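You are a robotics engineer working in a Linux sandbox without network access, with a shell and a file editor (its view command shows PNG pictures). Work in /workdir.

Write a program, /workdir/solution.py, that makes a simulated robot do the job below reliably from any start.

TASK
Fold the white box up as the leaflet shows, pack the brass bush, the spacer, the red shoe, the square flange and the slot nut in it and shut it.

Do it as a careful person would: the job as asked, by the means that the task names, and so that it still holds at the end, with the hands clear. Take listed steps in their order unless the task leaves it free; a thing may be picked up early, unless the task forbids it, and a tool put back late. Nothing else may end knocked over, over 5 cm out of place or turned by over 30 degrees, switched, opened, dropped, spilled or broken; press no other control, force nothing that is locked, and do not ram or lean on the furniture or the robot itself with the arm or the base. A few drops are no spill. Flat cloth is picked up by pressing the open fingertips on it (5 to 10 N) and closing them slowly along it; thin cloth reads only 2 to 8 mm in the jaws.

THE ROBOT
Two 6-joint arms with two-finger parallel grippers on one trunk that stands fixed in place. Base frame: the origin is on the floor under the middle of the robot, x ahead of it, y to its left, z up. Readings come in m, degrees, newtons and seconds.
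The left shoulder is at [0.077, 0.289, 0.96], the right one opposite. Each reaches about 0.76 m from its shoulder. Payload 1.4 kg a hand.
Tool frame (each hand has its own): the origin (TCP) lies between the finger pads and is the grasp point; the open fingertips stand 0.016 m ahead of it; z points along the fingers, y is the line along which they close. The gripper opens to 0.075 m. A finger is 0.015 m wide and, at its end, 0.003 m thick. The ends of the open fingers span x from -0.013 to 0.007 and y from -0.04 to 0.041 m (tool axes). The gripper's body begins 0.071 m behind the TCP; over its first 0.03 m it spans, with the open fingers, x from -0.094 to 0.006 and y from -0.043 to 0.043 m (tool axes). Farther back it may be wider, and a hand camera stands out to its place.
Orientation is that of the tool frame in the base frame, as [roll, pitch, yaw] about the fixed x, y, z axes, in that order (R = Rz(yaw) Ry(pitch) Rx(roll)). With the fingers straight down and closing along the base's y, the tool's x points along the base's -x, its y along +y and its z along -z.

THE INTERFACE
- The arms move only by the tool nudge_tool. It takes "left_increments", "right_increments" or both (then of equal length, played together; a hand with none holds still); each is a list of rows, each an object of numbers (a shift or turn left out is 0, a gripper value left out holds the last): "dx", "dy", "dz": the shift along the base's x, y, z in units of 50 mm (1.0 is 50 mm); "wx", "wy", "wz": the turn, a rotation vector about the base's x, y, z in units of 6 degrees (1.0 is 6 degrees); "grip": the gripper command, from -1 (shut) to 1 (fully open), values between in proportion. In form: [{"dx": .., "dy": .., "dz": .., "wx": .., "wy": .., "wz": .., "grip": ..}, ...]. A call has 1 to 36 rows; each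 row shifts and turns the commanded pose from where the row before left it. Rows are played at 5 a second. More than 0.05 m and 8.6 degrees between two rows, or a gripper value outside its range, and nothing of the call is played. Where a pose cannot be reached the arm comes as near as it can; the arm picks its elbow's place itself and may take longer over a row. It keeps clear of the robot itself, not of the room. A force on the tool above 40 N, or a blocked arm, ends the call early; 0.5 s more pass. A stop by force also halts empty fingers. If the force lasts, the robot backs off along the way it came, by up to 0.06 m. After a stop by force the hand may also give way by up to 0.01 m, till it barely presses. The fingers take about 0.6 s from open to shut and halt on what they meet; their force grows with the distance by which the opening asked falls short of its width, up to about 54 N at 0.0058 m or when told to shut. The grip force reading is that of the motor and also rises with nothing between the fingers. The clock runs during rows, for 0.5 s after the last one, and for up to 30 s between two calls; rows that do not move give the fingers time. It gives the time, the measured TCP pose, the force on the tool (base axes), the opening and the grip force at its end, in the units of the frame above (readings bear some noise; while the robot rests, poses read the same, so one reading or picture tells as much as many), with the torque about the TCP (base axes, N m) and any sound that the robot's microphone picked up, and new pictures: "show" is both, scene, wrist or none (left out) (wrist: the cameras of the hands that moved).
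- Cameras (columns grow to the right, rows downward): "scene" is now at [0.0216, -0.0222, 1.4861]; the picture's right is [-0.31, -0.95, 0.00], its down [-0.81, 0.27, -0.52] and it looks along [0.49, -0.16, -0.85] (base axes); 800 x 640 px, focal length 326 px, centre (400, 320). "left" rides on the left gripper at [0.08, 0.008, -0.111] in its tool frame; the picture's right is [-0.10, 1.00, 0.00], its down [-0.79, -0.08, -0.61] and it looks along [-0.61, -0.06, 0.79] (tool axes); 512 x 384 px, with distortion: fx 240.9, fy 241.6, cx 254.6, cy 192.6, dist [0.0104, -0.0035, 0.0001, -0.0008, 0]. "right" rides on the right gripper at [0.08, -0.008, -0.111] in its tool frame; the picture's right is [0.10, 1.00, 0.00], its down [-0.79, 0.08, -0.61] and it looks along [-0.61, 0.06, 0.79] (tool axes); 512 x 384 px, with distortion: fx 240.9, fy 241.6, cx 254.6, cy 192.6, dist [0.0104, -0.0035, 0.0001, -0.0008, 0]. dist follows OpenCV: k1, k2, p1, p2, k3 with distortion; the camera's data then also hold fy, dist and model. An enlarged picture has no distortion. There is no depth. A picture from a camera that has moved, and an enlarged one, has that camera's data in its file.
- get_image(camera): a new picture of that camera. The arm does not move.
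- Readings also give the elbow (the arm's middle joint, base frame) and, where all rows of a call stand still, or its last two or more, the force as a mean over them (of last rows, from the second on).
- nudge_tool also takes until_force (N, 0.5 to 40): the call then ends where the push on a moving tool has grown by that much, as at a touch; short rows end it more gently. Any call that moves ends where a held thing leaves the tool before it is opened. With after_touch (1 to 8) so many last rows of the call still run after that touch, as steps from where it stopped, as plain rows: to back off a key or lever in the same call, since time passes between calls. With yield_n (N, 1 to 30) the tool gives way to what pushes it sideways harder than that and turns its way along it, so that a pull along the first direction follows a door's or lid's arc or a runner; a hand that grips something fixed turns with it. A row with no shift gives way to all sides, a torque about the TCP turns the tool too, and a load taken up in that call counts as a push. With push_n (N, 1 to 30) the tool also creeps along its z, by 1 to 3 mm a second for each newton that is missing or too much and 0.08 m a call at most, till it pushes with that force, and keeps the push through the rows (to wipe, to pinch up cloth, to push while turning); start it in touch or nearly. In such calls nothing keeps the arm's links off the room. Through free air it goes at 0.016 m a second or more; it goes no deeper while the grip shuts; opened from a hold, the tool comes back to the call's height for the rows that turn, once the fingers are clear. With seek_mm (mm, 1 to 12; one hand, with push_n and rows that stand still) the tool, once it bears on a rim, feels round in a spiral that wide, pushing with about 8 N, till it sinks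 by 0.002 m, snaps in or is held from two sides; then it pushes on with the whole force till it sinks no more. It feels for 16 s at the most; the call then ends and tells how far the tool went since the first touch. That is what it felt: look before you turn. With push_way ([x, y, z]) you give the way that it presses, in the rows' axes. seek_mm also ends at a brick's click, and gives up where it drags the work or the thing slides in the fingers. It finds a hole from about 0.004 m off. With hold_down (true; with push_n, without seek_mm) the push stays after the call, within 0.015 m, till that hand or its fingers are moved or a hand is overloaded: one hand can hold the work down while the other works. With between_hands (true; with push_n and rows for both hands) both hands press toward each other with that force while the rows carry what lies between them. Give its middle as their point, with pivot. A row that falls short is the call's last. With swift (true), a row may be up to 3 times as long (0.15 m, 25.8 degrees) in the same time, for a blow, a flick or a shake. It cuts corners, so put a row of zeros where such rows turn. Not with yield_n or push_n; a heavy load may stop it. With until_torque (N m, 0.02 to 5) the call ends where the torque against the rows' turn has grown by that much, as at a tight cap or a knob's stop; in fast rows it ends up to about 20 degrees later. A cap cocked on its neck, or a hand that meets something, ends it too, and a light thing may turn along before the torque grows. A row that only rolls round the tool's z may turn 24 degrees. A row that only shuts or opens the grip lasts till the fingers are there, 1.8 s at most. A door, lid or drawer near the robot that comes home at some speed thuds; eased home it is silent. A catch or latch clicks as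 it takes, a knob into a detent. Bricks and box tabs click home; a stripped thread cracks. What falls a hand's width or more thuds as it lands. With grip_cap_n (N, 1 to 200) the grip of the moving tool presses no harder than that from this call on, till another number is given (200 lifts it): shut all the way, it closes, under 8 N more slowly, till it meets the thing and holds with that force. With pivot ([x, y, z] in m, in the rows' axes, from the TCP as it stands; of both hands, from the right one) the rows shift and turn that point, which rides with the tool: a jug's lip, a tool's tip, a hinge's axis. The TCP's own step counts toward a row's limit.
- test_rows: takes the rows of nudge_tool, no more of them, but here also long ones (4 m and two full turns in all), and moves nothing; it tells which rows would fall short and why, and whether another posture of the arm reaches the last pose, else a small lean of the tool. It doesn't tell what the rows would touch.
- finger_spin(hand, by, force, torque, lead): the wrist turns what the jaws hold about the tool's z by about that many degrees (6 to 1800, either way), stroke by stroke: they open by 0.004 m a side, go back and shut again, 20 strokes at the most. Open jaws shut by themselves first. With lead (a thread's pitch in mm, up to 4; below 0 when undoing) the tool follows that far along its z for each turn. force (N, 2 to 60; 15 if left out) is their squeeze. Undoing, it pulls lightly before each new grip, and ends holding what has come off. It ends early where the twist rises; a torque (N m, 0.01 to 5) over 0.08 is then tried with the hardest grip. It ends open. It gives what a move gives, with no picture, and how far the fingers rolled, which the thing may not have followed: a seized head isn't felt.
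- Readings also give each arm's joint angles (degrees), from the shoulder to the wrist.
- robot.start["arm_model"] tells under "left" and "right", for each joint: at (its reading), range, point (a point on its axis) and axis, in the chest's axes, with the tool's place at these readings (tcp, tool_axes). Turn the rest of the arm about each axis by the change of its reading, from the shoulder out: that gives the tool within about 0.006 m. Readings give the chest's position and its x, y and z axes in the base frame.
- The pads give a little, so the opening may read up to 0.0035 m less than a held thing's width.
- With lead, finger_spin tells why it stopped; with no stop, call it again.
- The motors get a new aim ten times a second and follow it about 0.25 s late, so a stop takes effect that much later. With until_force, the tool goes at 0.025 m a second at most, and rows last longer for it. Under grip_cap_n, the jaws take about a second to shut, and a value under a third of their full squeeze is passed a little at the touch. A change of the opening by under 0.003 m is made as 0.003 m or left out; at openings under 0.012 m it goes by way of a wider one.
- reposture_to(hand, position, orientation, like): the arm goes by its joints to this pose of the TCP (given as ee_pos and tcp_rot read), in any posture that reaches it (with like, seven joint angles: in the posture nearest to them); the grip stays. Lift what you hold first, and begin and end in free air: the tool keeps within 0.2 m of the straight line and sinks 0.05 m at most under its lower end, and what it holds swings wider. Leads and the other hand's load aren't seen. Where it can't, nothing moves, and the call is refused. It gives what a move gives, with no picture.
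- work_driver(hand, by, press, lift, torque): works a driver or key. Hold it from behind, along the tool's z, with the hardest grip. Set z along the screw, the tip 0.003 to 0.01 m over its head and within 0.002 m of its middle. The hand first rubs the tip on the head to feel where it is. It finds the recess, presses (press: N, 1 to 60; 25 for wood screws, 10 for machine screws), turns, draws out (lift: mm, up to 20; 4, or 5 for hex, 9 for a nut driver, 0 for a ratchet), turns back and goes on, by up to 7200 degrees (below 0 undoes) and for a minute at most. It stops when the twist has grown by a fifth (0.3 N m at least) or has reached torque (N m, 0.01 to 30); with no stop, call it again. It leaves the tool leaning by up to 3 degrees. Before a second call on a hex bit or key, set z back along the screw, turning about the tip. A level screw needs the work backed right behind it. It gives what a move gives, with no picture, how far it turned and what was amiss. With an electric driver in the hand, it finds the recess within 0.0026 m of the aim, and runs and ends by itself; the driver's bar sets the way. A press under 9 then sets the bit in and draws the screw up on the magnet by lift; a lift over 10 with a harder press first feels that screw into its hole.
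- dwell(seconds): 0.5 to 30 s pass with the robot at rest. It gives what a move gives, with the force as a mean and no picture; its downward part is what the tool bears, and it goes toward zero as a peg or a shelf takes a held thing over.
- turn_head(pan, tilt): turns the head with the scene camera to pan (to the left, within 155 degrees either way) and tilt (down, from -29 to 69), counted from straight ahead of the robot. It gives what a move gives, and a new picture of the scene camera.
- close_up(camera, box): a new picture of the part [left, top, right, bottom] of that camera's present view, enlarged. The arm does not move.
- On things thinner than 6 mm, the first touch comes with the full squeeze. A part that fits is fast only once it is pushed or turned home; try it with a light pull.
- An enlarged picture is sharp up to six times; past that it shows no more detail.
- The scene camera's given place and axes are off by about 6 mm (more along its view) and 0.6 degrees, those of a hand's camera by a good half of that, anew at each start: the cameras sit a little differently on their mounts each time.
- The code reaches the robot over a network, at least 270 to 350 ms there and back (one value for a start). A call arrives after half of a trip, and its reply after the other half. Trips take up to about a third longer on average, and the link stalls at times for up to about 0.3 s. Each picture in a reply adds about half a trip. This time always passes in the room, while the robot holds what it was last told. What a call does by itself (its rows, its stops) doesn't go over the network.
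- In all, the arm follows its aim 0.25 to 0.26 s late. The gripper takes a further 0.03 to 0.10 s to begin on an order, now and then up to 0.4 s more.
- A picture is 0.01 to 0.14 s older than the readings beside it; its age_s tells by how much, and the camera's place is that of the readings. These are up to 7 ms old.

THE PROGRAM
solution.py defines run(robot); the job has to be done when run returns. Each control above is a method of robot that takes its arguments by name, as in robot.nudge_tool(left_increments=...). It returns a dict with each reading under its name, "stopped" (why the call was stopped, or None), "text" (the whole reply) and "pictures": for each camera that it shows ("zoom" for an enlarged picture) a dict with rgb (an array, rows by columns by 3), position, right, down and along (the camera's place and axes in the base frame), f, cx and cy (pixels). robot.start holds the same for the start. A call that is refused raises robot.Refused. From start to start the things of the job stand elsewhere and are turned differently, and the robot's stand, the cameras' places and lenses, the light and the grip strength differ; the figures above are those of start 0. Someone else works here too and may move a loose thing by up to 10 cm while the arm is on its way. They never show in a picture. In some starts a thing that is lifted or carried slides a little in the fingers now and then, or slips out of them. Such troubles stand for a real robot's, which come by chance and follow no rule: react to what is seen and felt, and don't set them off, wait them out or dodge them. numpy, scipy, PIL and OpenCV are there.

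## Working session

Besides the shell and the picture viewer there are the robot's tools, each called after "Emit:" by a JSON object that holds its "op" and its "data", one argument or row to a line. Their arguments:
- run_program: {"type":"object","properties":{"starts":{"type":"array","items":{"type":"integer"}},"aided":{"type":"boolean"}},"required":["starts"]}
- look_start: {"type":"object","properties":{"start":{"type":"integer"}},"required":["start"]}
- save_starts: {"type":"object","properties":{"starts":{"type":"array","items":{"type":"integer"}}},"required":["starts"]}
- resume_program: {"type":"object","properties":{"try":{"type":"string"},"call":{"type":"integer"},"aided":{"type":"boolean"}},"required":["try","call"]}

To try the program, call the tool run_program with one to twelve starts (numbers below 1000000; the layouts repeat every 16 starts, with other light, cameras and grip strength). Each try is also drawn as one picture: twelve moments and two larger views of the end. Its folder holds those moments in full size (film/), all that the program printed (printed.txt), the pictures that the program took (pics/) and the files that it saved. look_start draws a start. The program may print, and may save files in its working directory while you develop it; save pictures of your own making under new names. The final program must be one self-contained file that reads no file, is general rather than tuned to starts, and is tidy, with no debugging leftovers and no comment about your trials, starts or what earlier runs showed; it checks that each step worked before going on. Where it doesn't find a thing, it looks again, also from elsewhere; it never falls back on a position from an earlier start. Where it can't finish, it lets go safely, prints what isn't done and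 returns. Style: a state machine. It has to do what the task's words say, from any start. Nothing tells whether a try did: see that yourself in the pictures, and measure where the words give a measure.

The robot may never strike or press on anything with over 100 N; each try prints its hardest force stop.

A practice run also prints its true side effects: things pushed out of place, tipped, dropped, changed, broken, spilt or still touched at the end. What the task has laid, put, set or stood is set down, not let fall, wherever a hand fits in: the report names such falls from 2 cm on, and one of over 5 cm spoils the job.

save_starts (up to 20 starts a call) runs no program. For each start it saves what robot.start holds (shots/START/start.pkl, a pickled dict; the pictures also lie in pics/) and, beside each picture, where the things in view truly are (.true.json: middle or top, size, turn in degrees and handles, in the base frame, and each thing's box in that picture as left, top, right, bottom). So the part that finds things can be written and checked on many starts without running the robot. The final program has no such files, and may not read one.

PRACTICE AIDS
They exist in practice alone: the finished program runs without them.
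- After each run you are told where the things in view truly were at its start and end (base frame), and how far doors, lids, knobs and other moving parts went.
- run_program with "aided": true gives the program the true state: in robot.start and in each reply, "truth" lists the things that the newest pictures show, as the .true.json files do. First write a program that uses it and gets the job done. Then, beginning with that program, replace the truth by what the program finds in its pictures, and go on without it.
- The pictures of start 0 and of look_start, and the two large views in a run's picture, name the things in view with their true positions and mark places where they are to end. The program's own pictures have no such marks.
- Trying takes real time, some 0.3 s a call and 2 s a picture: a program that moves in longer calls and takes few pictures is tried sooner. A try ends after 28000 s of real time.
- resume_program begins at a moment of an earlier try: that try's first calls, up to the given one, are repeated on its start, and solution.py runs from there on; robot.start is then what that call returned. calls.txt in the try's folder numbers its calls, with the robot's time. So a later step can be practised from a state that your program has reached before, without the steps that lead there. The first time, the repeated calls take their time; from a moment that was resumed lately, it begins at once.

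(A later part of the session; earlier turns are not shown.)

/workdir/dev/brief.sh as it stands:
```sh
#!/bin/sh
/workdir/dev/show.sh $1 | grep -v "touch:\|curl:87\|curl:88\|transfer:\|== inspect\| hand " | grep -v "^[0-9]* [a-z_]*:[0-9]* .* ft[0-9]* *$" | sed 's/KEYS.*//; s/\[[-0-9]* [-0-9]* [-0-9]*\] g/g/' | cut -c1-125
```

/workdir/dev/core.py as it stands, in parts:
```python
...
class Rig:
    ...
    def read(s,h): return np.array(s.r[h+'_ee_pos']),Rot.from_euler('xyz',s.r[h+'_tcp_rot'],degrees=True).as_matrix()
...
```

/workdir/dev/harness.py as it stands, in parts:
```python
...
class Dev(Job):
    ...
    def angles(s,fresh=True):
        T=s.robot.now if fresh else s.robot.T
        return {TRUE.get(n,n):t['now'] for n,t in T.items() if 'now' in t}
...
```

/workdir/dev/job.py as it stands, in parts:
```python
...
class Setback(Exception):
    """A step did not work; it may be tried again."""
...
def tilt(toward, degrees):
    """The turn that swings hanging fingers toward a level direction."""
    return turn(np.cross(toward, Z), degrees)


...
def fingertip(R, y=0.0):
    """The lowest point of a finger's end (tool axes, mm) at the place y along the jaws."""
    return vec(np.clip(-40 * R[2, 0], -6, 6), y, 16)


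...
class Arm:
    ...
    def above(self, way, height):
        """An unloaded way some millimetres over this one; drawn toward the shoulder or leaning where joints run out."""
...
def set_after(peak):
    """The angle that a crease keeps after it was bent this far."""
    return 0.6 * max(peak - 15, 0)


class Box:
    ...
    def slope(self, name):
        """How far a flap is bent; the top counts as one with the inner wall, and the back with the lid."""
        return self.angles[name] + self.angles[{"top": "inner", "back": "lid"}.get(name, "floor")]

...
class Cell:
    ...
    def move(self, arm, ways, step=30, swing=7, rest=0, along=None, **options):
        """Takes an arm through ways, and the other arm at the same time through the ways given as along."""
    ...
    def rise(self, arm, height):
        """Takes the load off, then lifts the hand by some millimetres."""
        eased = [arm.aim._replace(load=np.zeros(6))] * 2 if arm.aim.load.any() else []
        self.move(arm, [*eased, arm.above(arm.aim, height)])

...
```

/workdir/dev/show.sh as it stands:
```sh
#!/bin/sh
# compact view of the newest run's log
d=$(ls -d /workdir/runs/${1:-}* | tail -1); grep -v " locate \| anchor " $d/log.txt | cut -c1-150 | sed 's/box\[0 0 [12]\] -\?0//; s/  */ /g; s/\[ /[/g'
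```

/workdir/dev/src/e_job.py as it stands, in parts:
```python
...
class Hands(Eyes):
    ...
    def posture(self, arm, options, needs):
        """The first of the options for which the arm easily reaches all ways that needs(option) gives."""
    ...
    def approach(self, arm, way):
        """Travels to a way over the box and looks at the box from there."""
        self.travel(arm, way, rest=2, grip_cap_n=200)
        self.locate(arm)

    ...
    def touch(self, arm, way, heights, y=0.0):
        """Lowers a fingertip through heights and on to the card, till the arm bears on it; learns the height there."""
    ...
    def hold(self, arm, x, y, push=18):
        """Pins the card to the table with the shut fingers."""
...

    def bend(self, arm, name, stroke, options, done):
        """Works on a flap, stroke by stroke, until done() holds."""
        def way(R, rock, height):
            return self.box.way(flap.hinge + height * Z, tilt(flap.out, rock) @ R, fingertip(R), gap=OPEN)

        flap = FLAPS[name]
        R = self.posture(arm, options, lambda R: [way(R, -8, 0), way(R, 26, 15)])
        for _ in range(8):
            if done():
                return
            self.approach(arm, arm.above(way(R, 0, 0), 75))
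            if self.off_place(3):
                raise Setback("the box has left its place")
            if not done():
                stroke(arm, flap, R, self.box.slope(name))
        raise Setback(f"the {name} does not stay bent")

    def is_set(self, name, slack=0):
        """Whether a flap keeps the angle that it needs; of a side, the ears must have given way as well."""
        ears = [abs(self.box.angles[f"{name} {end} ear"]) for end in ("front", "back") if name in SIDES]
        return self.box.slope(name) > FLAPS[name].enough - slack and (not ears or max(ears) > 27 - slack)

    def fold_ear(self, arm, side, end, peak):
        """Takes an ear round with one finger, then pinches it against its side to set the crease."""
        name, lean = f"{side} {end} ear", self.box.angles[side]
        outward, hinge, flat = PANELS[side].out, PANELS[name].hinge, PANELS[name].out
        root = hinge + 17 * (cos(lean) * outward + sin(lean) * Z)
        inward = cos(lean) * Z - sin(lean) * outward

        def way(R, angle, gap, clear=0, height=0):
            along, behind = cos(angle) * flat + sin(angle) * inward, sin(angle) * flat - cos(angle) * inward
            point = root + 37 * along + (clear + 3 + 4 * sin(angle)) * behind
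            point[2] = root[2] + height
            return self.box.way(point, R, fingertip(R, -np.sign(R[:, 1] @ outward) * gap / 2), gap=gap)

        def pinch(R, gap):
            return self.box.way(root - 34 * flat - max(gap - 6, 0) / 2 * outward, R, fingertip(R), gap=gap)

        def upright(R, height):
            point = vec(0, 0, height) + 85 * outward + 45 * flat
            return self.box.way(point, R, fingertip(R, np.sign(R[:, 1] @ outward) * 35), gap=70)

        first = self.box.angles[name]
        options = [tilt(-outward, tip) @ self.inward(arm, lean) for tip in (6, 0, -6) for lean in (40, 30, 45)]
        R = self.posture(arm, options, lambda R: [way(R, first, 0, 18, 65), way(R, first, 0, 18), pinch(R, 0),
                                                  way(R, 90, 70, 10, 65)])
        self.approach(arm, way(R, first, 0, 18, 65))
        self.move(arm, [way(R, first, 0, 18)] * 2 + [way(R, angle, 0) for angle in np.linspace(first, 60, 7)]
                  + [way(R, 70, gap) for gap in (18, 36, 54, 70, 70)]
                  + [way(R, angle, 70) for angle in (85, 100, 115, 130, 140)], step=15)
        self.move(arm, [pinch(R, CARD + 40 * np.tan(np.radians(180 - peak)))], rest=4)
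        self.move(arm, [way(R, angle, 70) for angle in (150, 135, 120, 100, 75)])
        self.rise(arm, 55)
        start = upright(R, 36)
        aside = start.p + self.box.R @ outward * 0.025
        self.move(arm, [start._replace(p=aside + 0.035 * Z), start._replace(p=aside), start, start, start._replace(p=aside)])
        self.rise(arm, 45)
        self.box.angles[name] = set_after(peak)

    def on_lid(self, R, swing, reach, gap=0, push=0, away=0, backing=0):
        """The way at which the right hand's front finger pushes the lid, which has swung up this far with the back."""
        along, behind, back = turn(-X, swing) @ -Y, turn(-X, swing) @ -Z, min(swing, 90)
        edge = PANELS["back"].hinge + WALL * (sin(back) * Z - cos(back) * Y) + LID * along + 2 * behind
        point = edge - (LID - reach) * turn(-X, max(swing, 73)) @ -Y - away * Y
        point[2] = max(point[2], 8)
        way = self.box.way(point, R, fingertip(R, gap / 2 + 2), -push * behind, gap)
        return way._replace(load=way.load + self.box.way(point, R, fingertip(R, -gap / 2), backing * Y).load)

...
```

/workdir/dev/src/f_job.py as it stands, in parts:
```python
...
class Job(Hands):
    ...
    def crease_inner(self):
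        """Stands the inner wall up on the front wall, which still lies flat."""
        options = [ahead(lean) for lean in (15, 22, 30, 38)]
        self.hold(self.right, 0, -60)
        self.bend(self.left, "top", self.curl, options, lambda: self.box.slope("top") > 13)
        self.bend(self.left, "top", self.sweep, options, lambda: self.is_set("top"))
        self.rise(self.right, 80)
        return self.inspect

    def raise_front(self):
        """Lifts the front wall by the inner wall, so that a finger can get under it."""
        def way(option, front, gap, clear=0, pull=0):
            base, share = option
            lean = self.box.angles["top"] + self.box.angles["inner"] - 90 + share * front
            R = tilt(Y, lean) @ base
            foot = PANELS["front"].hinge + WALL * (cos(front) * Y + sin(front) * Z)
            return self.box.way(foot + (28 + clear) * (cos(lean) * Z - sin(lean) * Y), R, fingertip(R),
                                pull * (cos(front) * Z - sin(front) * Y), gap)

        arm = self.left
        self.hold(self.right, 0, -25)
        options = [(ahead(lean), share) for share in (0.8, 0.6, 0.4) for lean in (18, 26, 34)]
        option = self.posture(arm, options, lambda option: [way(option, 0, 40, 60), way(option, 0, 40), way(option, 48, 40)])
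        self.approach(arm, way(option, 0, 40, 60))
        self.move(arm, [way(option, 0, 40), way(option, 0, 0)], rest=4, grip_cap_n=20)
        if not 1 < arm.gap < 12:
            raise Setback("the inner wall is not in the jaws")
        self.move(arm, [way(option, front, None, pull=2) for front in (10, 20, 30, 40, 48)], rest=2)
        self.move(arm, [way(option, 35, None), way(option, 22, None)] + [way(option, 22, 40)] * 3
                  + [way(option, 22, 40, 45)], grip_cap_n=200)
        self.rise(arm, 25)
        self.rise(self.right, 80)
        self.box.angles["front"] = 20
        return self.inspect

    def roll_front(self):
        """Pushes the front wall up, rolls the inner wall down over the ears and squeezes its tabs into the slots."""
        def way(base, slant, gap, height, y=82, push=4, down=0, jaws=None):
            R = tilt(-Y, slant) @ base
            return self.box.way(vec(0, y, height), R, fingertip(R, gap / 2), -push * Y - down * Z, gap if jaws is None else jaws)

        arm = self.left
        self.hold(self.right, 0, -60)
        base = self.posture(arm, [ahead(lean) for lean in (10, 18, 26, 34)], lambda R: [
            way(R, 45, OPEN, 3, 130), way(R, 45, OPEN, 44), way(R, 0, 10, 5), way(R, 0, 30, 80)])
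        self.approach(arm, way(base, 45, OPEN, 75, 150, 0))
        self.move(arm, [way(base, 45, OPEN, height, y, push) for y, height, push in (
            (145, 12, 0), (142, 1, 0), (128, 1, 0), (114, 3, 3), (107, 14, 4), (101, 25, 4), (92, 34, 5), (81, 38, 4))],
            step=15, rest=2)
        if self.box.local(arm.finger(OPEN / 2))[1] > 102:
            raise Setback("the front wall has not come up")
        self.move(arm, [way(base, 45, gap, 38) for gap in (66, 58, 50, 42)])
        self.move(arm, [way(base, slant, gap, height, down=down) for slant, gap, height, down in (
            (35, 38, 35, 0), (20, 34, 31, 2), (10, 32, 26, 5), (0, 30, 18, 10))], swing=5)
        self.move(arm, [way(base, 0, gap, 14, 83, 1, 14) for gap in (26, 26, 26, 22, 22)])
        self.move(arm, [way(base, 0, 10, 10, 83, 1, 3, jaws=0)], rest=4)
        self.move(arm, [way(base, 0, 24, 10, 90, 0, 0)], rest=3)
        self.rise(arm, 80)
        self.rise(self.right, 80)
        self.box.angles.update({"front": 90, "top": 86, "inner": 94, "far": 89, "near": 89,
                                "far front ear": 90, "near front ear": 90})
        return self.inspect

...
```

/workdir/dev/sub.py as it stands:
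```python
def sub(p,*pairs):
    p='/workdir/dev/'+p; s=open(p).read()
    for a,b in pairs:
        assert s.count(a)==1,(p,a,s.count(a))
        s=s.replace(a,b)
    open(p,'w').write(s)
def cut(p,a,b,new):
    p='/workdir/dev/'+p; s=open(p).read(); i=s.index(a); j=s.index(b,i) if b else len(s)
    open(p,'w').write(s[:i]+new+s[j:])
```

```bash
cd /workdir; dev/brief.sh | grep -v "curl:89"
```

```text
== fold_sides 125 296.2
131 curl:911 r [81 -47 5] g57.0/7 F [-12 0 -11] ft18 box[3 0 1] -0 far=44 
132 curl:917 r [70 -46 59] g74.9 F [0 0 -1] ft2 box[-4 0 1] -0 far=18 
139 curl:911 r [78 -48 8] g48.6/6 F [-18 0 -8] ft17 box[-2 0 1] -0 far=74 
140 curl:917 r [66 -48 58] g74.6 F [-1 0 1] ft4 box[-5 0 1] -0 far=36 
146 curl:911 r [69 -47 10] g12.5/8 F [-10 0 -20] ft19 box[2 0 1] -0 far=141 fB=-10 fF=-10 
147 curl:917 r [57 -50 57] g74.6 F [-2 0 4] ft4 far=77 fB=-0 fF=-0 
155 curl:911 r [-76 -50 5] g55.7/0 F [4 0 -17] ft15 box[2 0 1] 0 near=18 
156 curl:917 r [-70 -52 56] g74.9 F [2 0 6] ft3 box[2 -1 1] 0 
162 curl:911 r [-69 -51 7] g51.2/5 F [3 0 -20] ft18 box[8 1 1] 0 near=73 
163 curl:917 r [-65 -50 60] g74.9 F [-1 0 -3] ft4 box[8 1 1] 0 near=36 
169 curl:911 r [-66 -50 9] g15.4/6 F [6 0 -19] ft18 near=137 nB=-2 nF=-2 far=76 
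170 curl:917 r [-59 -48 56] g74.6 F [1 0 4] ft2 near=71 nB=-1 nF=-1 
176 hold:830 l g0.0 F [0 3 -18] ft22 box[1 -2 1] 0 
180 sweep:934 r [63 -49 22] g74.6 F [-5 2 -11] ft13 far=141 fB=-13 fF=-13 
181 sweep:935 r [61 -48 18] g74.9 F [-11 0 -18] ft22 far=150 fB=-36 fF=-36 
182 sweep:936 r [104 -50 39] g74.6 F [0 1 -2] ft5 far=86 fB=-27 fF=-27 
187 sweep:934 r [48 -51 20] g74.6 F [-3 1 -9] ft13 fB=-52 fF=-52 far=153 
188 sweep:935 r [47 -52 14] g74.6 F [-9 1 -20] ft21 fB=-79 fF=-79 far=162 
189 sweep:936 r [107 -51 36] g74.6 F [0 1 -2] ft5 far=92 fB=-40 fF=-40 
196 sweep:934 r [-49 -48 26] g74.6 F [6 3 -19] ft18 nF=-26 near=147 nB=-26 
197 sweep:935 r [-43 -49 16] g74.6 F [9 1 -24] ft23 nB=-79 nF=-79 near=162 
198 sweep:936 r [-104 -50 35] g74.6 F [0 0 -1] ft2 near=88 nB=-39 nF=-39 
== fold_front_ears 206 495.9
212 fold_ear:986 l [83 89 15] g69.8/0 F [-2 -13 -8] ft18 box[-1 -2 4] 0 tilt2 back=2 fF=27 far=108 front=-8 top=5 inner=2 
213 fold_ear:989 l [92 80 14] g23.0/0 F [-3 -12 -7] ft16 box[0 -4 3] -1 tilt1 back=1 far=103 front=-5 top=3 
214 fold_ear:990 l [76 89 20] g69.8/0 F [-6 3 3] ft10 box[-8 1 4] 3 tilt2 fF=26 far=106 front=-6 
216 fold_ear:994 l [39 44 27] g70.1/0 F [0 1 2] ft7 box[-9 2 1] 4 back=0 far=92 fF=5 front=0 top=1 
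220 fold_ear:986 l [-124 55 10] g69.8/0 F [-1 0 0] ft3 nF=133 near=83 
221 fold_ear:989 l [-87 47 16] g21.8/1 F [0 -2 -2] ft5 nF=155 near=85 
222 fold_ear:990 l [-121 94 7] g70.4/0 F [-2 5 10] ft3 nF=82 near=82 
224 fold_ear:994 l [-109 47 34] g70.4/0 F [0 0 1] ft3 near=88 
== crease_inner 230 559.1
241 curl:917 l [2 119 59] g74.9 F [-1 -1 5] ft6 nF=82 
247 curl:911 l [-2 125 6] g55.0/7 F [0 -5 -18] ft20 inner=29 top=13 
248 curl:917 l [1 115 62] g74.6 F [-1 0 1] ft4 inner=8 top=1 far=83 
254 curl:911 l [-3 123 5] g55.0/7 F [0 -4 -19] ft20 inner=39 top=10 
255 curl:917 l [1 117 58] g74.9 F [-1 -1 6] ft6 inner=15 top=1 
261 sweep:934 l [-6 82 24] g74.9 F [0 -17 -14] ft18 box[-2 -3 2] 1 inner=66 front=-2 top=4 fB=-39 
262 sweep:935 l [-5 80 23] g74.9 F [0 -17 -14] ft18 box[-2 -3 2] 1 tilt1 inner=69 front=-2 
263 sweep:936 l [-1 159 38] g74.9 F [0 0 1] ft4 box[-2 -3 1] 1 inner=35 top=0 front=0 
268 sweep:934 l [-5 80 19] g74.9 F [-1 -16 -6] ft19 box[-2 -2 2] 2 tilt1 inner=67 front=-2 top=4 fF=4 
269 sweep:935 l [-5 78 19] g74.9 F [-1 -16 -9] ft18 box[-2 -3 2] 2 tilt1 inner=70 front=-3 
270 sweep:936 l [-2 161 33] g74.9 F [0 0 2] ft5 box[-2 -2 1] 2 inner=48 top=3 front=0 
275 sweep:934 l [-3 82 21] g74.9 F [-1 -16 -8] ft18 box[-1 -2 2] 1 inner=68 front=-2 top=4 
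276 sweep:935 l [-3 80 21] g74.9 F [-1 -16 -11] ft19 box[-1 -2 2] 1 tilt1 inner=71 
277 sweep:936 l [-1 162 31] g74.9 F [-1 0 4] ft4 box[-1 -2 1] 1 inner=48 front=0 
282 sweep:934 l [-4 82 24] g74.9 F [-2 -15 -2] ft19 box[-1 -1 2] 0 tilt1 inner=68 front=-2 top=4 
283 sweep:935 l [-5 81 22] g74.9 F [-1 -16 -9] ft19 box[-1 -1 2] 1 tilt1 inner=72 top=3 fF=3 
284 sweep:936 l [-1 162 35] g74.9 F [0 -1 -1] ft3 box[-1 -1 1] 1 inner=49 front=0 
289 sweep:934 l [-4 83 20] g74.9 F [-3 -15 2] ft18 box[-1 -1 2] 0 inner=68 front=-2 top=4 
290 sweep:935 l [-4 82 20] g74.9 F [-1 -16 -9] ft19 box[-1 -1 2] 0 tilt1 inner=71 fB=-38 
291 sweep:936 l [-1 162 31] g74.9 F [-1 0 3] ft4 inner=49 front=0 
296 sweep:934 l [-1 84 23] g74.9 F [-2 -15 -3] ft17 box[0 0 3] -0 tilt1 inner=67 back=1 front=-2 top=4 
297 sweep:935 l [-2 83 20] g74.9 F [-1 -16 -8] ft18 box[-1 0 2] 1 tilt1 inner=71 front=-2 top=3 
298 sweep:936 l [-2 164 31] g74.9 F [-1 0 5] ft5 inner=50 front=0 
303 sweep:934 l [-2 84 21] g74.9 F [-3 -15 1] ft17 box[0 -1 2] 0 tilt1 inner=67 front=-2 top=4 
304 sweep:935 l [-3 82 19] g74.9 F [-1 -16 -8] ft17 box[0 -1 2] 0 tilt1 inner=71 front=-2 top=3 
305 sweep:936 l [-3 163 31] g74.9 F [-1 0 5] ft4 inner=50 front=0 
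310 sweep:934 l [-2 83 22] g74.9 F [-2 -15 -2] ft20 box[0 -1 2] -0 inner=68 front=-2 top=4 
311 sweep:935 l [-2 82 21] g74.9 F [-1 -16 -11] ft18 box[0 -1 2] -0 tilt1 inner=71 front=-3 
312 sweep:936 l [-2 162 33] g74.9 F [0 -1 1] ft3 inner=50 top=3 front=0 
SETBACK the top does not stay bent
== recover 313 724.4
314 let_go:1083 l [1 157 81] g74.9 F [-1 1 5] ft2 inner=41 top=1 
316 let_go:1083 r [7 -55 4] g14.1/0 F [1 2 -4] ft2 box[1 4 2] 1 back=-0 
== fold_front_ears 321 742.4
327 fold_ear:986 l [130 55 11] g69.4/0 F [0 -1 -1] ft8 fF=138 far=87 
328 fold_ear:989 l [89 49 12] g23.7/1 F [0 0 2] ft4 fF=149 far=84 
329 fold_ear:990 l [124 96 6] g70.4/0 F [0 0 2] ft6 fF=81 far=82 
331 fold_ear:994 l [111 46 35] g70.4/0 F [0 0 0] ft6 far=91 
== crease_inner 337 788.2
344 sweep:934 l [1 96 27] g74.9 F [-2 -2 2] ft6 inner=134 front=5 top=10 far=90 
345 sweep:935 l [0 92 21] g74.9 F [-2 -2 0] ft6 inner=145 front=3 
346 sweep:936 l [0 159 32] g74.9 F [-2 1 5] ft4 inner=76 top=1 front=-0 
== raise_front 354 833.7
361 raise_front:1234 l g2.6/24 F [0 -2 2] ft7 inner=64 front=42 fF=83 near=86 far=86 
362 raise_front:1235 l [2 108 89] g40.0/0 F [-1 0 4] ft2 inner=72 front=18 fF=80 
== roll_front 368 877.1
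374 roll_front:1253 l [-2 89 33] g74.9 F [0 -8 -1] ft6 box[0 -1 4] -0 tilt2 back=2 front=72 fF=87 nF=87 near=84 far=84 
375 roll_front:1258 l [-3 97 25] g43.5/18 F [0 -9 1] ft6 box[0 -3 3] 1 tilt1 inner=118 top=-4 front=51 fF=84 nF=84 near=86 fa
376 roll_front:1259 l [-3 78 33] g41.0/43 F [1 -5 -22] ft26 box[-1 -4 1] 1 inner=125 front=86 back=0 fF=89 nF=101 near=92 
377 roll_front:1261 l [-3 77 27] g40.3/53 F [1 -1 -25] ft28 box[-1 -4 1] 1 inner=128 top=-7 front=88 far=91 
378 roll_front:1262 l [0 77 29] g40.0/49 F [1 0 -20] ft23 box[-1 -4 1] 1 inner=129 front=87 nF=99 
379 roll_front:1263 l [1 76 30] g39.7/48 F [1 2 -15] ft20 box[-1 -4 1] 1 nF=98 
== place_blank 385 924.6
SETBACK the right arm cannot reach the box
end {'inner': 131.1, 'top': -6.9, 'front': 82.0, 'far front ear': 89.4, 'near front ear': 89.4, 'far': 91.9, 'near': 91.9, 'b
```

```bash
cd /workdir; cat > solution.py <<'E'
import sys; sys.path.insert(0,'/workdir/dev'); import harness
def run(robot): harness.run(robot,resume=('100_start1',206),most=1,setbacks=0,fine={'fold_ear':2})
E
```

```text
(no output)
```

Emit:
{"op": "resume_program", "data": {
  "try": "100_start1",
  "call": 206,
  "aided": true
}}

```text
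start 1: the program ran to its end; ended at 579 s after 57 calls; force stops 0; side effects: none; picture: runs/101_start1/film.png
truly, at the start (base frame, m): white box middle [0.419, -0.306, 0.741], turned 168.0 degrees; brass bush middle [0.586, -0.112, 0.75], turned -172.0 degrees; white box inside top [0.419, -0.308, 0.743], turned 168.0 degrees; spacer middle [0.608, 0.077, 0.748], turned -112.0 degrees; red shoe middle [0.462, 0.112, 0.749], turned -104.0 degrees; square flange middle [0.448, -0.062, 0.748], turned -89.0 degrees; slot nut middle [0.492, 0.02, 0.75], turned 65.0 degrees; white box right side middle [0.31, -0.283, 0.741], turned to 0.0 degrees (shut 90.0, open 0.0); white box right back ear middle [0.288, -0.386, 0.741], turned to 0.0 degrees (shut 90.0, open 0.0); white box back wall middle [0.397, -0.41, 0.741], turned to -0.0 degrees (shut 90.0, open 0.0); white box right front ear middle [0.333, -0.178, 0.741], turned to -0.0 degrees (shut 90.0, open 0.0); white box front wall middle [0.441, -0.202, 0.741], turned to -0.0 degrees (shut 90.0, open 0.0); black collet nut middle [0.339, 0.429, 0.752], turned 0.0 degrees; black collet nut middle [0.339, 0.344, 0.752], turned 0.0 degrees; white box wall top middle [0.447, -0.175, 0.741], turned to -0.0 degrees (shut 90.0, open 0.0); white box left side middle [0.528, -0.329, 0.741], turned to 0.0 degrees (shut 90.0, open 0.0)
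truly, at the end (base frame, m): white box middle [0.409, -0.151, 0.742], turned 179.0 degrees; brass bush middle [0.308, 0.102, 0.75], turned 144.0 degrees; white box inside top [0.409, -0.153, 0.743], turned 179.0 degrees; spacer middle [0.405, 0.103, 0.748], turned -115.0 degrees; red shoe middle [0.462, 0.112, 0.749], turned -104.0 degrees; square flange middle [0.525, 0.101, 0.748], turned -21.0 degrees; slot nut middle [0.361, 0.103, 0.75], turned 179.0 degrees; white box right front ear middle [0.352, -0.07, 0.767], turned to 86.3 degrees (shut 90.0, open 0.0); white box right side middle [0.321, -0.15, 0.766], turned to 88.1 degrees (shut 90.0, open 0.0); white box back wall middle [0.407, -0.257, 0.742], turned to 0.3 degrees (shut 90.0, open 0.0); white box left back ear middle [0.51, -0.252, 0.767], turned to -39.3 degrees (shut 90.0, open 0.0); white box left side middle [0.494, -0.152, 0.766], turned to 92.4 degrees (shut 90.0, open 0.0); white box right back ear middle [0.302, -0.249, 0.765], turned to -39.0 degrees (shut 90.0, open 0.0); white box front wall middle [0.41, -0.045, 0.742], turned to -0.0 degrees (shut 90.0, open 0.0); white box wall top middle [0.411, -0.017, 0.742], turned to 0.8 degrees (shut 90.0, open 0.0); white box inner wall middle [0.411, 0.01, 0.742], turned to 1.0 degrees (shut 90.0, open 0.0)
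truly, parts that move: white box right side turns from 90 (shut) to 0 (open) degrees: 0 at the start, 0 to 161.5 on the way, 88.1 at the end; white box right back ear turns from 90 (shut) to 0 (open) degrees: 0 at the start, -78.8 to 0.4 on the way, -39 at the end; white box back wall turns from 90 (shut) to 0 (open) degrees: -0 at the start, -0 to 2.3 on the way, 0.3 at the end; white box right front ear turns from 90 (shut) to 0 (open) degrees: -0 at the start, -78.9 to 155.5 on the way, 86.3 at the end; white box front wall turns from 90 (shut) to 0 (open) degrees: -0 at the start, -8.8 to 0.6 on the way, -0 at the end; white box wall top turns from 90 (shut) to 0 (open) degrees: -0 at the start, -0 to 3.7 on the way, 0.8 at the end; white box left side turns from 90 (shut) to 0 (open) degrees: 0 at the start, 0 to 161.5 on the way, 92.4 at the end; white box lid flap turns from 90 (shut) to 0 (open) degrees: 0.4 at the start, 0.3 to 0.4 on the way, 0.3 at the end
```

```bash
cd /workdir; dev/show.sh | grep ":986"
```

```text
212 fold_ear:986 l [127 95 60] g0.0 F [1 -3 -5] ft1 
213 fold_ear:986 l [125 95 34] g0.0 F [0 -1 -2] ft1 
214 fold_ear:986 l [126 95 21] g0.0 F [0 -2 -3] ft1 fF=-30 far=91 
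215 fold_ear:986 l [111 105 15] g0.0 F [-1 1 2] ft6 fF=-7 
216 fold_ear:986 l [94 114 16] g0.0 F [-1 1 2] ft6 fF=7 far=92 
217 fold_ear:986 l [82 114 16] g0.0 F [-2 1 3] ft8 fF=20 far=97 
218 fold_ear:986 l [76 114 16] g0.0 F [-4 -3 1] ft8 box[0 0 3] 0 tilt1 back=1 top=2 front=-4 inner=1 far=106 
219 fold_ear:986 l [74 111 18] [110 112 25] g36.2/0 F [-4 -5 -2] ft9 box[-1 0 4] 0 tilt1 fF=23 front=-6 top=3 far=107 
220 fold_ear:986 l [74 109 19] [143 111 32] g70.1/0 F [-3 -5 -3] ft7 box[-1 0 4] 0 tilt2 
221 fold_ear:986 l [76 106 19] [144 108 33] g69.8/0 F [-4 -7 -4] ft11 box[-1 0 4] 0 tilt2 
222 fold_ear:986 l [81 94 18] [149 96 33] g69.8/0 F [-4 -9 -5] ft14 box[-1 0 4] 0 tilt2 far=109 front=-7 inner=2 
223 fold_ear:986 l [84 83 19] [153 85 32] g69.8/0 F [-2 -12 -8] ft17 box[-1 -1 4] 0 tilt2 
238 fold_ear:986 l [-119 98 58] g0.0 F [1 -2 -3] ft2 
239 fold_ear:986 l [-121 94 32] g0.0 F [0 0 0] ft2 
240 fold_ear:986 l [-124 94 20] g0.0 F [1 -2 -3] ft2 
241 fold_ear:986 l [-109 104 20] g0.0 F [0 1 1] ft1 nF=-21 
242 fold_ear:986 l [-92 113 22] g0.0 F [1 -3 -6] ft4 nF=-1 
243 fold_ear:986 l [-76 113 18] g0.0 F [0 1 1] ft2 nF=22 near=90 
244 fold_ear:986 l [-61 104 17] g0.0 F [1 -1 -1] ft5 nF=56 near=92 
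245 fold_ear:986 l [-92 100 11] [-56 100 14] g36.2/0 F [0 1 3] ft3 nF=66 
246 fold_ear:986 l [-124 99 9] [-55 99 15] g69.8/0 F [0 1 2] ft4 nF=68 
247 fold_ear:986 l [-118 88 11] [-49 88 17] g69.8/0 F [0 0 0] ft4 nF=86 near=90 
248 fold_ear:986 l [-117 69 11] [-47 69 18] g69.8/0 F [0 0 0] ft4 nF=113 near=84 
249 fold_ear:986 l [-127 55 11] [-57 54 19] g69.8/0 F [0 -2 -2] ft2 nF=135 near=82 
```

```bash
cd /workdir; python3 - <<'E'
exec(open('dev/sub.py').read())
cut('src/e_job.py','    def fold_ear(','    def on_lid(','''    def fold_ear(self, arm, side, end, peak):
        """Takes an ear round, first with the outer finger, then with the inner one, and pinches it against its side."""
        name, lean = f"{side} {end} ear", self.box.angles[side]
        outward, hinge, flat = PANELS[side].out, PANELS[name].hinge, PANELS[name].out
        root = hinge + 16 * (cos(lean) * outward + sin(lean) * Z)
        inward = cos(lean) * Z - sin(lean) * outward

        def way(R, angle, finger, clear=0, height=0, radius=37):
            along, behind = cos(angle) * flat + sin(angle) * inward, sin(angle) * flat - cos(angle) * inward
            point, gap = root + radius * along + (clear + 3 + 4 * sin(angle)) * behind, 50 if finger > 0 else 70
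            point[2] = root[2] + height
            return self.box.way(point, R, fingertip(R, finger * np.sign(R[:, 1] @ outward) * gap / 2), gap=gap)

        def pinch(R, gap):
            return self.box.way(root - 34 * flat - max(gap - 6, 0) / 2 * outward, R, fingertip(R), gap=gap)

        def upright(R, height, away=0):
            point = height * Z + (85 + away) * outward + 45 * flat
            return self.box.way(point, R, fingertip(R, np.sign(R[:, 1] @ outward) * 35), gap=70)

        first = self.box.angles[name]
        options = [tilt(-outward, tip) @ self.inward(arm, lean) for tip in (6, 0, -6) for lean in (40, 30, 45)]
        R = self.posture(arm, options, lambda R: [way(R, first, 1, 18, 65), way(R, first, 1, 18), pinch(R, 0),
                                                  way(R, 15, -1, radius=70), way(R, 90, -1, 10, 65)])
        self.approach(arm, way(R, first, 1, 18, 65))
        self.move(arm, [way(R, first, 1, 18)] * 2 + [way(R, angle, 1) for angle in np.linspace(first, 105, 9)]
                  + [way(R, 70, 1), way(R, 20, 1, radius=70)], step=15)
        self.move(arm, [way(R, 15, -1, radius=70)] + [way(R, angle, -1) for angle in range(35, 141, 15)], step=15)
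        self.move(arm, [pinch(R, CARD + 40 * np.tan(np.radians(180 - peak)))], rest=4)
        self.move(arm, [way(R, angle, -1) for angle in (150, 135, 120, 100, 75)])
        self.rise(arm, 55)
        self.move(arm, [upright(R, 71, 25), upright(R, 36, 25), upright(R, 36), upright(R, 36), upright(R, 36, 25)])
        self.rise(arm, 45)
        self.box.angles[name] = set_after(peak)

''')
sub('src/f_job.py',('''        self.move(arm, [way(base, 0, 10, 10, 83, 1, 3, jaws=0)], rest=4)
''','''        self.move(arm, [way(base, 0, 10, 10, 83, 1, 3, jaws=0)], rest=4)
        if arm.gap > 14:
            raise Setback("the inner wall has not gone down")
'''))
E
cat > solution.py <<'E'
import sys; sys.path.insert(0,'/workdir/dev'); import harness
def run(robot): harness.run(robot,resume=('100_start1',206),most=40,setbacks=1)
E
```

```text
(no output)
```

Emit:
{"op": "resume_program", "data": {
  "try": "100_start1",
  "call": 206,
  "aided": true
}}

```text
start 1: the program ran to its end; ended at 792 s after 119 calls; force stops 0; side effects: sample box is still touched; sample box front is still touched; sample box roll is still touched; sample box inner is still touched; picture: runs/102_start1/film.png
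truly, at the start (base frame, m): white box middle [0.419, -0.306, 0.741], turned 168.0 degrees; brass bush middle [0.586, -0.112, 0.75], turned -172.0 degrees; white box inside top [0.419, -0.308, 0.743], turned 168.0 degrees; spacer middle [0.608, 0.077, 0.748], turned -112.0 degrees; red shoe middle [0.462, 0.112, 0.749], turned -104.0 degrees; square flange middle [0.448, -0.062, 0.748], turned -89.0 degrees; slot nut middle [0.492, 0.02, 0.75], turned 65.0 degrees; white box right side middle [0.31, -0.283, 0.741], turned to 0.0 degrees (shut 90.0, open 0.0); white box right back ear middle [0.288, -0.386, 0.741], turned to 0.0 degrees (shut 90.0, open 0.0); white box back wall middle [0.397, -0.41, 0.741], turned to -0.0 degrees (shut 90.0, open 0.0); white box right front ear middle [0.333, -0.178, 0.741], turned to -0.0 degrees (shut 90.0, open 0.0); white box front wall middle [0.441, -0.202, 0.741], turned to -0.0 degrees (shut 90.0, open 0.0); black collet nut middle [0.339, 0.429, 0.752], turned 0.0 degrees; black collet nut middle [0.339, 0.344, 0.752], turned 0.0 degrees; white box wall top middle [0.447, -0.175, 0.741], turned to -0.0 degrees (shut 90.0, open 0.0); white box left side middle [0.528, -0.329, 0.741], turned to 0.0 degrees (shut 90.0, open 0.0)
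truly, at the end (base frame, m): white box middle [0.411, -0.162, 0.741], turned 177.0 degrees; brass bush middle [0.308, 0.102, 0.75], turned 144.0 degrees; white box inside top [0.411, -0.164, 0.743], turned 177.0 degrees; spacer middle [0.405, 0.103, 0.748], turned -115.0 degrees; red shoe middle [0.462, 0.112, 0.749], turned -104.0 degrees; square flange middle [0.525, 0.101, 0.748], turned -21.0 degrees; slot nut middle [0.361, 0.103, 0.75], turned 179.0 degrees; white box inner wall middle [0.414, -0.098, 0.787], turned to 124.7 degrees (shut 90.0, open 0.0); white box wall top middle [0.415, -0.077, 0.794], turned to -6.5 degrees (shut 90.0, open 0.0); white box front wall middle [0.415, -0.079, 0.766], turned to 86.2 degrees (shut 90.0, open 0.0); white box back wall middle [0.405, -0.268, 0.741], turned to 0.2 degrees (shut 90.0, open 0.0); white box right front ear middle [0.357, -0.088, 0.765], turned to 103.8 degrees (shut 90.0, open 0.0); white box left front ear middle [0.472, -0.087, 0.766], turned to 89.4 degrees (shut 90.0, open 0.0); white box right back ear middle [0.303, -0.256, 0.767], turned to -38.9 degrees (shut 90.0, open 0.0); white box right side middle [0.325, -0.157, 0.766], turned to 92.1 degrees (shut 90.0, open 0.0); white box left side middle [0.497, -0.167, 0.766], turned to 89.7 degrees (shut 90.0, open 0.0)
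truly, parts that move: white box right side turns from 90 (shut) to 0 (open) degrees: 0 at the start, 0 to 92.2 on the way, 92.1 at the end; white box right back ear turns from 90 (shut) to 0 (open) degrees: 0 at the start, -39.1 to 0 on the way, -38.9 at the end; white box back wall turns from 90 (shut) to 0 (open) degrees: -0 at the start, -0 to 1.9 on the way, 0.2 at the end; white box right front ear turns from 90 (shut) to 0 (open) degrees: -0 at the start, -39 to 153 on the way, 103.8 at the end; white box front wall turns from 90 (shut) to 0 (open) degrees: -0 at the start, -0.2 to 86.2 on the way, 86.2 at the end; white box wall top turns from 90 (shut) to 0 (open) degrees: -0 at the start, -6.5 to 17.1 on the way, -6.5 at the end; white box left side turns from 90 (shut) to 0 (open) degrees: 0 at the start, 0 to 92.3 on the way, 89.7 at the end; white box lid flap turns from 90 (shut) to 0 (open) degrees: 0.3 at the start, 0.3 to 0.3 on the way, 0.3 at the end
SETBACK raise_front a move was stopped (right hand out of reach, approached as far as the arm can: row 1 (row 
SETBACK roll_front the inner wall has not gone down
```

```bash
cd /workdir; dev/brief.sh | grep -v "curl:89\|curl:91[0-2]"
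```

```text
== fold_front_ears 206 496.7
212 fold_ear:986 l [15 145 14] g50.6/0 F [-1 2 4] ft4 fF=46 far=91 
213 fold_ear:988 l [127 55 18] g70.4/0 F [1 -2 -2] ft9 fF=133 far=88 
214 fold_ear:989 l [89 48 14] g23.7/0 F [0 -1 0] ft4 fF=150 far=89 
215 fold_ear:990 l [121 97 14] g70.1/0 F [0 -1 0] ft7 fF=80 far=83 
217 fold_ear:992 l [42 40 38] g70.1/0 F [0 -1 -4] ft8 far=92 
221 fold_ear:986 l [-70 148 16] g49.9/0 F [0 -1 0] ft3 nF=46 
222 fold_ear:988 l [-125 54 13] g70.1/0 F [1 -4 -6] ft4 nF=136 near=83 
223 fold_ear:989 l [-88 44 18] g24.3/1 F [0 -2 -3] ft3 nF=153 near=84 
224 fold_ear:990 l [-121 94 9] g70.1/0 F [0 0 1] ft4 nF=82 near=82 
226 fold_ear:992 l [-108 47 37] g70.1/0 F [1 -2 -3] ft4 nF=81 near=88 
== crease_inner 232 566.1
242 curl:917 l [3 119 63] g74.9 F [0 0 0] ft6 inner=4 top=2 
249 curl:917 l [-1 119 62] g74.6 F [0 -1 3] ft6 inner=6 top=3 
257 curl:917 l [0 113 62] g74.9 F [0 0 -2] ft4 inner=9 top=3 
265 curl:917 l [1 114 60] g74.9 F [-1 -1 2] ft5 inner=12 top=3 
271 sweep:934 l [-2 94 23] g74.9 F [0 -3 -1] ft8 inner=135 front=4 top=17 far=91 
272 sweep:935 l [-2 91 23] g74.9 F [0 -3 -2] ft6 inner=138 top=16 
273 sweep:936 l [-1 157 38] g74.9 F [0 0 1] ft4 inner=75 top=7 front=-0 
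== raise_front 281 674.9
== recover 290 701.3
291 let_go:1081 l [-1 94 58] g16.3/0 F [0 1 0] ft2 inner=81 top=8 front=25 nF=81 fF=80 
293 let_go:1081 r [3 -30 -3] g12.8/0 F [0 1 0] ft23 inner=75 top=7 front=18 
== raise_front 300 720.4
306 raise_front:1229 l g2.6/24 F [1 0 -2] ft2 inner=62 top=4 front=15 
307 raise_front:1232 l g2.6/24 F [1 0 -1] ft9 inner=49 front=56 nF=84 fF=83 near=84 far=84 
308 raise_front:1233 l [2 99 88] g40.0/0 F [0 0 0] ft2 inner=61 front=26 nF=81 fF=80 
== roll_front 314 761.9
320 roll_front:1251 l [-2 84 31] g74.9 F [-1 -2 4] ft7 box[1 0 4] 0 tilt2 back=2 front=76 nF=87 fF=87 far=84 
321 roll_front:1256 l [-3 94 24] g44.2/22 F [-1 -4 6] ft4 box[0 -5 4] 0 tilt2 inner=114 top=-0 front=47 nF=83 fF=83 near=85 f
322 roll_front:1257 l [-2 77 30] g42.9/49 F [3 -5 -24] ft26 box[1 -5 1] 0 inner=121 top=-3 front=84 back=0 nF=104 fF=89 near=
323 roll_front:1259 l [-1 76 25] g42.2/45 F [2 -1 -25] ft28 box[1 -5 1] 0 inner=122 top=-4 front=86 
324 roll_front:1260 l [3 75 27] g41.6/54 F [3 1 -19] ft22 box[1 -5 1] 0 inner=125 top=-6 
SETBACK the inner wall has not gone down
end {'inner': 124.6, 'top': -6.5, 'front': 86.2, 'back': 0.2, 'near front ear': 103.9, 'far front ear': 89.4, 'near back ear'
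```

```bash
cd /workdir; sed -n '/== crease_inner 232/,/== raise_front 281/p' runs/102_start1/log.txt | grep -v "touch\|locate\|anchor"| cut -c1-150; grep -h -A14 "== crease_inner" runs/07[3-9]_start12/log.txt runs/08[3-9]_*/log.txt runs/09[0-3]_*/log.txt | grep "top=\|==" | cut -c1-130; sed -n '/== raise_front 281/,/== recover/p' runs/102_start1/log.txt | cut -c1-330
```

```text
== crease_inner 232 566.1
235 hold:830 r [  1 -59   3] g0.0 F [  0  -2 -17] ft18    
239 curl:891 l [  3 191  -1] [  3 117   3] g74.2 F [ -1   3 -18] ft21    
240 curl:899 l [  2 178   0] [  1 117   3] g61.4/5 F [  0  -1 -19] ft19    
241 curl:911 l [ -3 124   5] [ -2 173  31] g55.7/8 F [  0  -4 -19] ft21  inner=20 top=16  
242 curl:917 l [  3 119  63] [  3 191  81] g74.9 F [0 0 0] ft6  inner=4 top=2  
246 curl:891 l [  3 191  -2] [  2 117   2] g74.6 F [ -1   3 -17] ft21    
247 curl:899 l [  2 177   0] [  2 116   2] g61.4/6 F [ -1   0 -18] ft18    
248 curl:911 l [ -2 124   5] [ -2 173  31] g55.4/6 F [  0  -5 -17] ft22  inner=25 top=17  
249 curl:917 l [ -1 119  62] [ -2 191  80] g74.6 F [ 0 -1  3] ft6  inner=6 top=3  
254 curl:891 l [  3 189   0] [  2 115   4] g74.2 F [  0   3 -19] ft19    
255 curl:899 l [  0 177  -1] [ -1 116   2] g61.1/6 F [  0  -1 -17] ft21    
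256 curl:911 l [ -4 124   5] [ -3 171  32] g54.4/8 F [  1  -4 -21] ft21  inner=30 top=17  
257 curl:917 l [  0 113  62] [  0 185  80] g74.9 F [ 0  0 -2] ft4  inner=9 top=3  
262 curl:891 l [  3 188  -2] [  2 114   2] g74.2 F [ -1   3 -16] ft20    
263 curl:899 l [  2 179  -1] [  2 117   2] g61.4/6 F [ -1  -1 -17] ft21    
264 curl:911 l [ -3 123   5] [ -2 171  32] g54.7/6 F [  0  -5 -17] ft20  inner=35 top=17  
265 curl:917 l [  1 114  60] [  0 187  78] g74.9 F [-1 -1  2] ft5  inner=12 top=3  
270 sweep:933 l [  0 191   1] [  1 117  11] g74.9 F [ 1 -1 -4] ft2    
271 sweep:934 l [-2 94 23] [-2 20 34] g74.9 F [ 0 -3 -1] ft8  inner=135 front=4 top=17 far=91  
272 sweep:935 l [-2 91 23] [-2 17 33] g74.9 F [ 0 -3 -2] ft6  inner=138 top=16  
273 sweep:936 l [ -1 157  38] [ 0 83 48] g74.9 F [0 0 1] ft4  inner=75 top=7 front=-0  
== inspect 277 663.8
== raise_front 281 674.9
== crease_inner 238 602.9
252 curl:822 l [ -4 124   6] [ -3 175  31] g56.8 F [  1   1 -19] ft23  inner=16 top=18  
253 curl:836 l [ -2 121  60] [ -2 188  93] g74.8 F [-1 -2  4] ft2  inner=1 top=3  
== crease_inner 238 603.8
246 curl:826 l [ -5 123   6] [ -4 175  33] g58.4 F [  1   1 -18] ft24  inner=16 top=21  
247 curl:840 l [  0 120  61] [  0 186  95] g74.4 F [ 0 -1  1] ft4  inner=1 top=4  
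252 curl:826 l [ -2 124   6] [ -2 175  31] g56.8 F [  0   1 -17] ft23  inner=17 top=23  
253 curl:840 l [  0 121  58] [  0 187  91] g74.8 F [ 0 -2  3] ft2  inner=2 top=5  
== crease_inner 222 508.8
232 curl:846 l [ -1 123  61] [ -1 191  92] g74.6 F [-1 -2  4] ft2  top=1  
== crease_inner 296 660.1
== crease_inner 370 811.7
== crease_inner 444 964.7
== crease_inner 518 1117.5
== crease_inner 222 509.7
230 curl:872 l [ -6 128   5] [ -5 176  29] g54.0/7 F [  1  -5 -15] ft19  inner=16 top=17  
231 curl:878 l [ -1 123  66] [ -1 190 100] g75.0 F [ 0 -1  0] ft1  inner=0 top=2  
236 curl:872 l [ -8 132   5] [ -7 175  31] g50.3/7 F [  1  -5 -15] ft19  inner=18 top=17  
237 curl:878 l [ -1 130  63] [ -2 194 102] g75.0 F [-2 -4  8] ft2  inner=2 top=2 near=87  
== crease_inner 222 509.7
230 curl:875 l [ -2 127   6] [ -2 174  34] g55.0/7 F [ -1  -7 -13] ft18  inner=19 top=20  
231 curl:881 l [  0 120  67] [  0 184 105] g75.0 F [-1 -1  1] ft2  inner=3 top=4  
236 curl:875 l [ -3 126   5] [ -2 172  34] g54.4/6 F [  0  -6 -13] ft18  inner=26 top=21  
237 curl:881 l [  1 120  63] [  1 184 102] g74.5 F [-1 -2  2] ft3  inner=7 top=5  
== raise_front 281 674.9
283 locate [ 414. -151.  740.] -3.2 box[0 0 2] 0 
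284 hold:830 r [  2 -24   3] g0.0 F [  0  -1 -19] ft19    
286 locate [ 414. -151.  740.] -3.2  
287 raise_front:1229 l [ -3 139  27] g2.6/24 F [0 0 1] ft2    
290 raise_front:1232 l [ -2 103  62] g2.6/24 F [ 1  1 -3] ft8  inner=70 front=41 nF=82 fF=82 far=86 near=86  KEYS:{'left hand out of reach, approached as far as the arm can': 'row 9 (row 9: the arm would meet the other arm; short by 0.003 m and 2.0 degrees)'} KEYS:{'right hand out of reach, approached as far as the arm can': 'ro
SETBACK a move was stopped (right hand out of reach, approached as far as the arm can: row 1 (row 1: the arm would meet the other arm; short by 0.018 m and 5.0 degrees))
== recover 290 701.3
```

```bash
cd /workdir; python3 - <<'E'
exec(open('dev/sub.py').read())
sub('src/e_job.py',('''    def bend(self, arm, name, stroke, options, done):''','''    def prise(self, arm, R):
        """Of the two creases beside the top strip either may have given way; this makes sure of the lower one.

        The jaws lift the strip by the foot of the standing inner wall, then clamp both as one and bend them over.
        """
        way = functools.partial(self.rocking, FLAPS["top"], R)
        self.approach(arm, arm.above(way(11, 0, 66, 0, jaws=66), 75))
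        self.move(arm, [way(11, 0, 66, 0, 9, 66)] + [way(11, 0, gap, 0, 8, gap) for gap in (56, 46, 36, 26, 26)])
        self.touch(arm, lambda height: way(11, 0, 26, 0, height), (), -np.sign(R[1, 1]) * 13)
        self.move(arm, [way(11, 0, 26, 20), way(11, 0, 19, 20, jaws=0, brace=4)], rest=4, grip_cap_n=24)
        self.move(arm, [way(11, rock, arm.gap, 20, brace=4) for rock in (6, 12, 18, 24)], rest=2)
        self.move(arm, [way(1.5, 24, CARD, 12, jaws=0)], rest=3, grip_cap_n=200)
        self.move(arm, [way(1.5, 37, CARD, 12)], rest=2)
        self.move(arm, [way(1.5, 15, CARD, 5), way(1.5, 0, CARD, 0, 6)] + [way(14, 0, 60, 0, 8, 60)] * 2)
        self.rise(arm, 65)

    def bend(self, arm, name, stroke, options, done):'''),
('''        raise Setback(f"the {name} does not stay bent")
''','''        raise Setback(f"the {name} does not stay bent")
'''),
('''            if done():
                return
''','''            if done():
                return R
'''))
sub('src/f_job.py',('''        self.bend(self.left, "top", self.sweep, options, lambda: self.is_set("top"))
''','''        self.prise(self.left, self.bend(self.left, "top", self.sweep, options, lambda: self.box.slope("top") > 45))
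'''),
('''lean = self.box.angles["top"] + self.box.angles["inner"] - 90 + share * front''','''lean = min(self.box.slope("top"), 74) - 90 + share * front'''),
('self.hold(self.right, 0, -25)','self.hold(self.right, 0, -32)'))
E
cat > solution.py <<'E'
import sys; sys.path.insert(0,'/workdir/dev'); import harness
def run(robot): harness.run(robot,resume=('102_start1',281),state='crease_inner',most=7,setbacks=0,fine={'prise':3})
E
```

```text
(no output)
```

Emit:
{"op": "resume_program", "data": {
  "try": "102_start1",
  "call": 281,
  "aided": true
}}

```text
start 1: the program ran to its end; ended at 711 s after 19 calls; force stops 0; side effects: sample box is still touched; sample box roll is still touched; sample box inner is still touched; picture: runs/103_start1/film.png
truly, at the start (base frame, m): white box middle [0.419, -0.306, 0.741], turned 168.0 degrees; brass bush middle [0.586, -0.112, 0.75], turned -172.0 degrees; white box inside top [0.419, -0.308, 0.743], turned 168.0 degrees; spacer middle [0.608, 0.077, 0.748], turned -112.0 degrees; red shoe middle [0.462, 0.112, 0.749], turned -104.0 degrees; square flange middle [0.448, -0.062, 0.748], turned -89.0 degrees; slot nut middle [0.492, 0.02, 0.75], turned 65.0 degrees; white box right side middle [0.31, -0.283, 0.741], turned to 0.0 degrees (shut 90.0, open 0.0); white box right back ear middle [0.288, -0.386, 0.741], turned to 0.0 degrees (shut 90.0, open 0.0); white box back wall middle [0.397, -0.41, 0.741], turned to -0.0 degrees (shut 90.0, open 0.0); white box right front ear middle [0.333, -0.178, 0.741], turned to -0.0 degrees (shut 90.0, open 0.0); white box front wall middle [0.441, -0.202, 0.741], turned to -0.0 degrees (shut 90.0, open 0.0); black collet nut middle [0.339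, 0.429, 0.752], turned 0.0 degrees; black collet nut middle [0.339, 0.344, 0.752], turned 0.0 degrees; white box wall top middle [0.447, -0.175, 0.741], turned to -0.0 degrees (shut 90.0, open 0.0); white box left side middle [0.528, -0.329, 0.741], turned to 0.0 degrees (shut 90.0, open 0.0)
truly, at the end (base frame, m): white box middle [0.414, -0.151, 0.741], turned 177.0 degrees; brass bush middle [0.308, 0.102, 0.75], turned 144.0 degrees; white box inside top [0.414, -0.153, 0.743], turned 177.0 degrees; spacer middle [0.405, 0.103, 0.748], turned -115.0 degrees; red shoe middle [0.462, 0.112, 0.749], turned -104.0 degrees; square flange middle [0.525, 0.101, 0.748], turned -21.0 degrees; slot nut middle [0.361, 0.103, 0.75], turned 179.0 degrees; white box inner wall middle [0.421, -0.024, 0.765], turned to 105.2 degrees (shut 90.0, open 0.0); white box wall top middle [0.421, -0.017, 0.742], turned to 8.6 degrees (shut 90.0, open 0.0); white box front wall middle [0.42, -0.045, 0.741], turned to -0.2 degrees (shut 90.0, open 0.0); white box back wall middle [0.408, -0.257, 0.741], turned to 0.2 degrees (shut 90.0, open 0.0); white box right front ear middle [0.36, -0.065, 0.767], turned to 80.9 degrees (shut 90.0, open 0.0); white box left front ear middle [0.476, -0.071, 0.766], turned to 79.5 degrees (shut 90.0, open 0.0); white box right side middle [0.327, -0.146, 0.766], turned to 88.0 degrees (shut 90.0, open 0.0); white box right back ear middle [0.304, -0.245, 0.765], turned to -38.9 degrees (shut 90.0, open 0.0); white box left side middle [0.5, -0.156, 0.766], turned to 90.6 degrees (shut 90.0, open 0.0)
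truly, parts that move: white box right side turns from 90 (shut) to 0 (open) degrees: 0 at the start, 0 to 88.1 on the way, 88 at the end; white box right back ear turns from 90 (shut) to 0 (open) degrees: 0 at the start, -39.1 to 0 on the way, -38.9 at the end; white box back wall turns from 90 (shut) to 0 (open) degrees: -0 at the start, -0 to 0.2 on the way, 0.2 at the end; white box right front ear turns from 90 (shut) to 0 (open) degrees: -0 at the start, -39 to 153 on the way, 80.9 at the end; white box front wall turns from 90 (shut) to 0 (open) degrees: -0 at the start, -0.3 to 3.6 on the way, -0.2 at the end; white box wall top turns from 90 (shut) to 0 (open) degrees: -0 at the start, -0 to 17.1 on the way, 8.6 at the end; white box left side turns from 90 (shut) to 0 (open) degrees: 0 at the start, 0 to 92.3 on the way, 90.6 at the end; white box lid flap turns from 90 (shut) to 0 (open) degrees: 0.3 at the start, 0.3 to 0.3 on the way, 0.3 at the end
SETBACK crease_inner the left arm cannot reach far enough
```

```bash
cd /workdir; dev/show.sh | cut -c1-140
```

```text
== crease_inner 281 675.8
284 hold:830 r [0 -58 3] g0.0 F [0 -1 -19] ft19 
287 prise:946 l [0 185 12] [0 119 13] g65.9/0 F [1 0 -4] ft3 
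288 prise:946 l [0 157 9] [0 121 10] g36.2/0 F [0 0 -1] ft4 
289 prise:946 l [0 146 9] [0 120 10] g26.2/0 F [0 0 0] ft2 
290 touch:815 l [0 147 0] [0 121 1] g25.9/0 F [1 -1 -5] ft7 
291 touch:815 l [0 121 1] [0 147 1] g25.9/0 F [2 -1 -10] ft11 
292 touch:815 l [0 121 1] [0 147 1] g25.9/0 F [3 -2 -14] ft16 
293 prise:948 l [2 118 2] [2 145 2] g26.2/0 F [0 1 -17] ft18 
294 prise:948 l [2 120 2] [2 132 2] g12.5/13 F [-1 -3 -18] ft20 inner=84 top=10 
295 prise:948 l [2 131 2] g4.5/40 F [-1 -3 -19] ft23 
296 prise:949 l [-1 134 4] g4.2/20 F [-1 -7 -20] ft22 inner=102 top=12 
297 prise:949 l [-2 135 6] g3.8/21 F [0 -7 -20] ft21 inner=107 
298 prise:950 l [-1 133 5] g2.2/56 F [-1 -1 -9] ft12 inner=105 top=9 
299 prise:950 l [-1 133 5] g2.2/56 F [-1 -1 -9] ft12 
SETBACK the left arm cannot reach far enough
end {'inner': 105.2, 'top': 8.6, 'front': -0.2, 'back': 0.2, 'near front ear': 80.9, 'far front ear': 79.5, 'near': 88.0, 'near back ear': -
```

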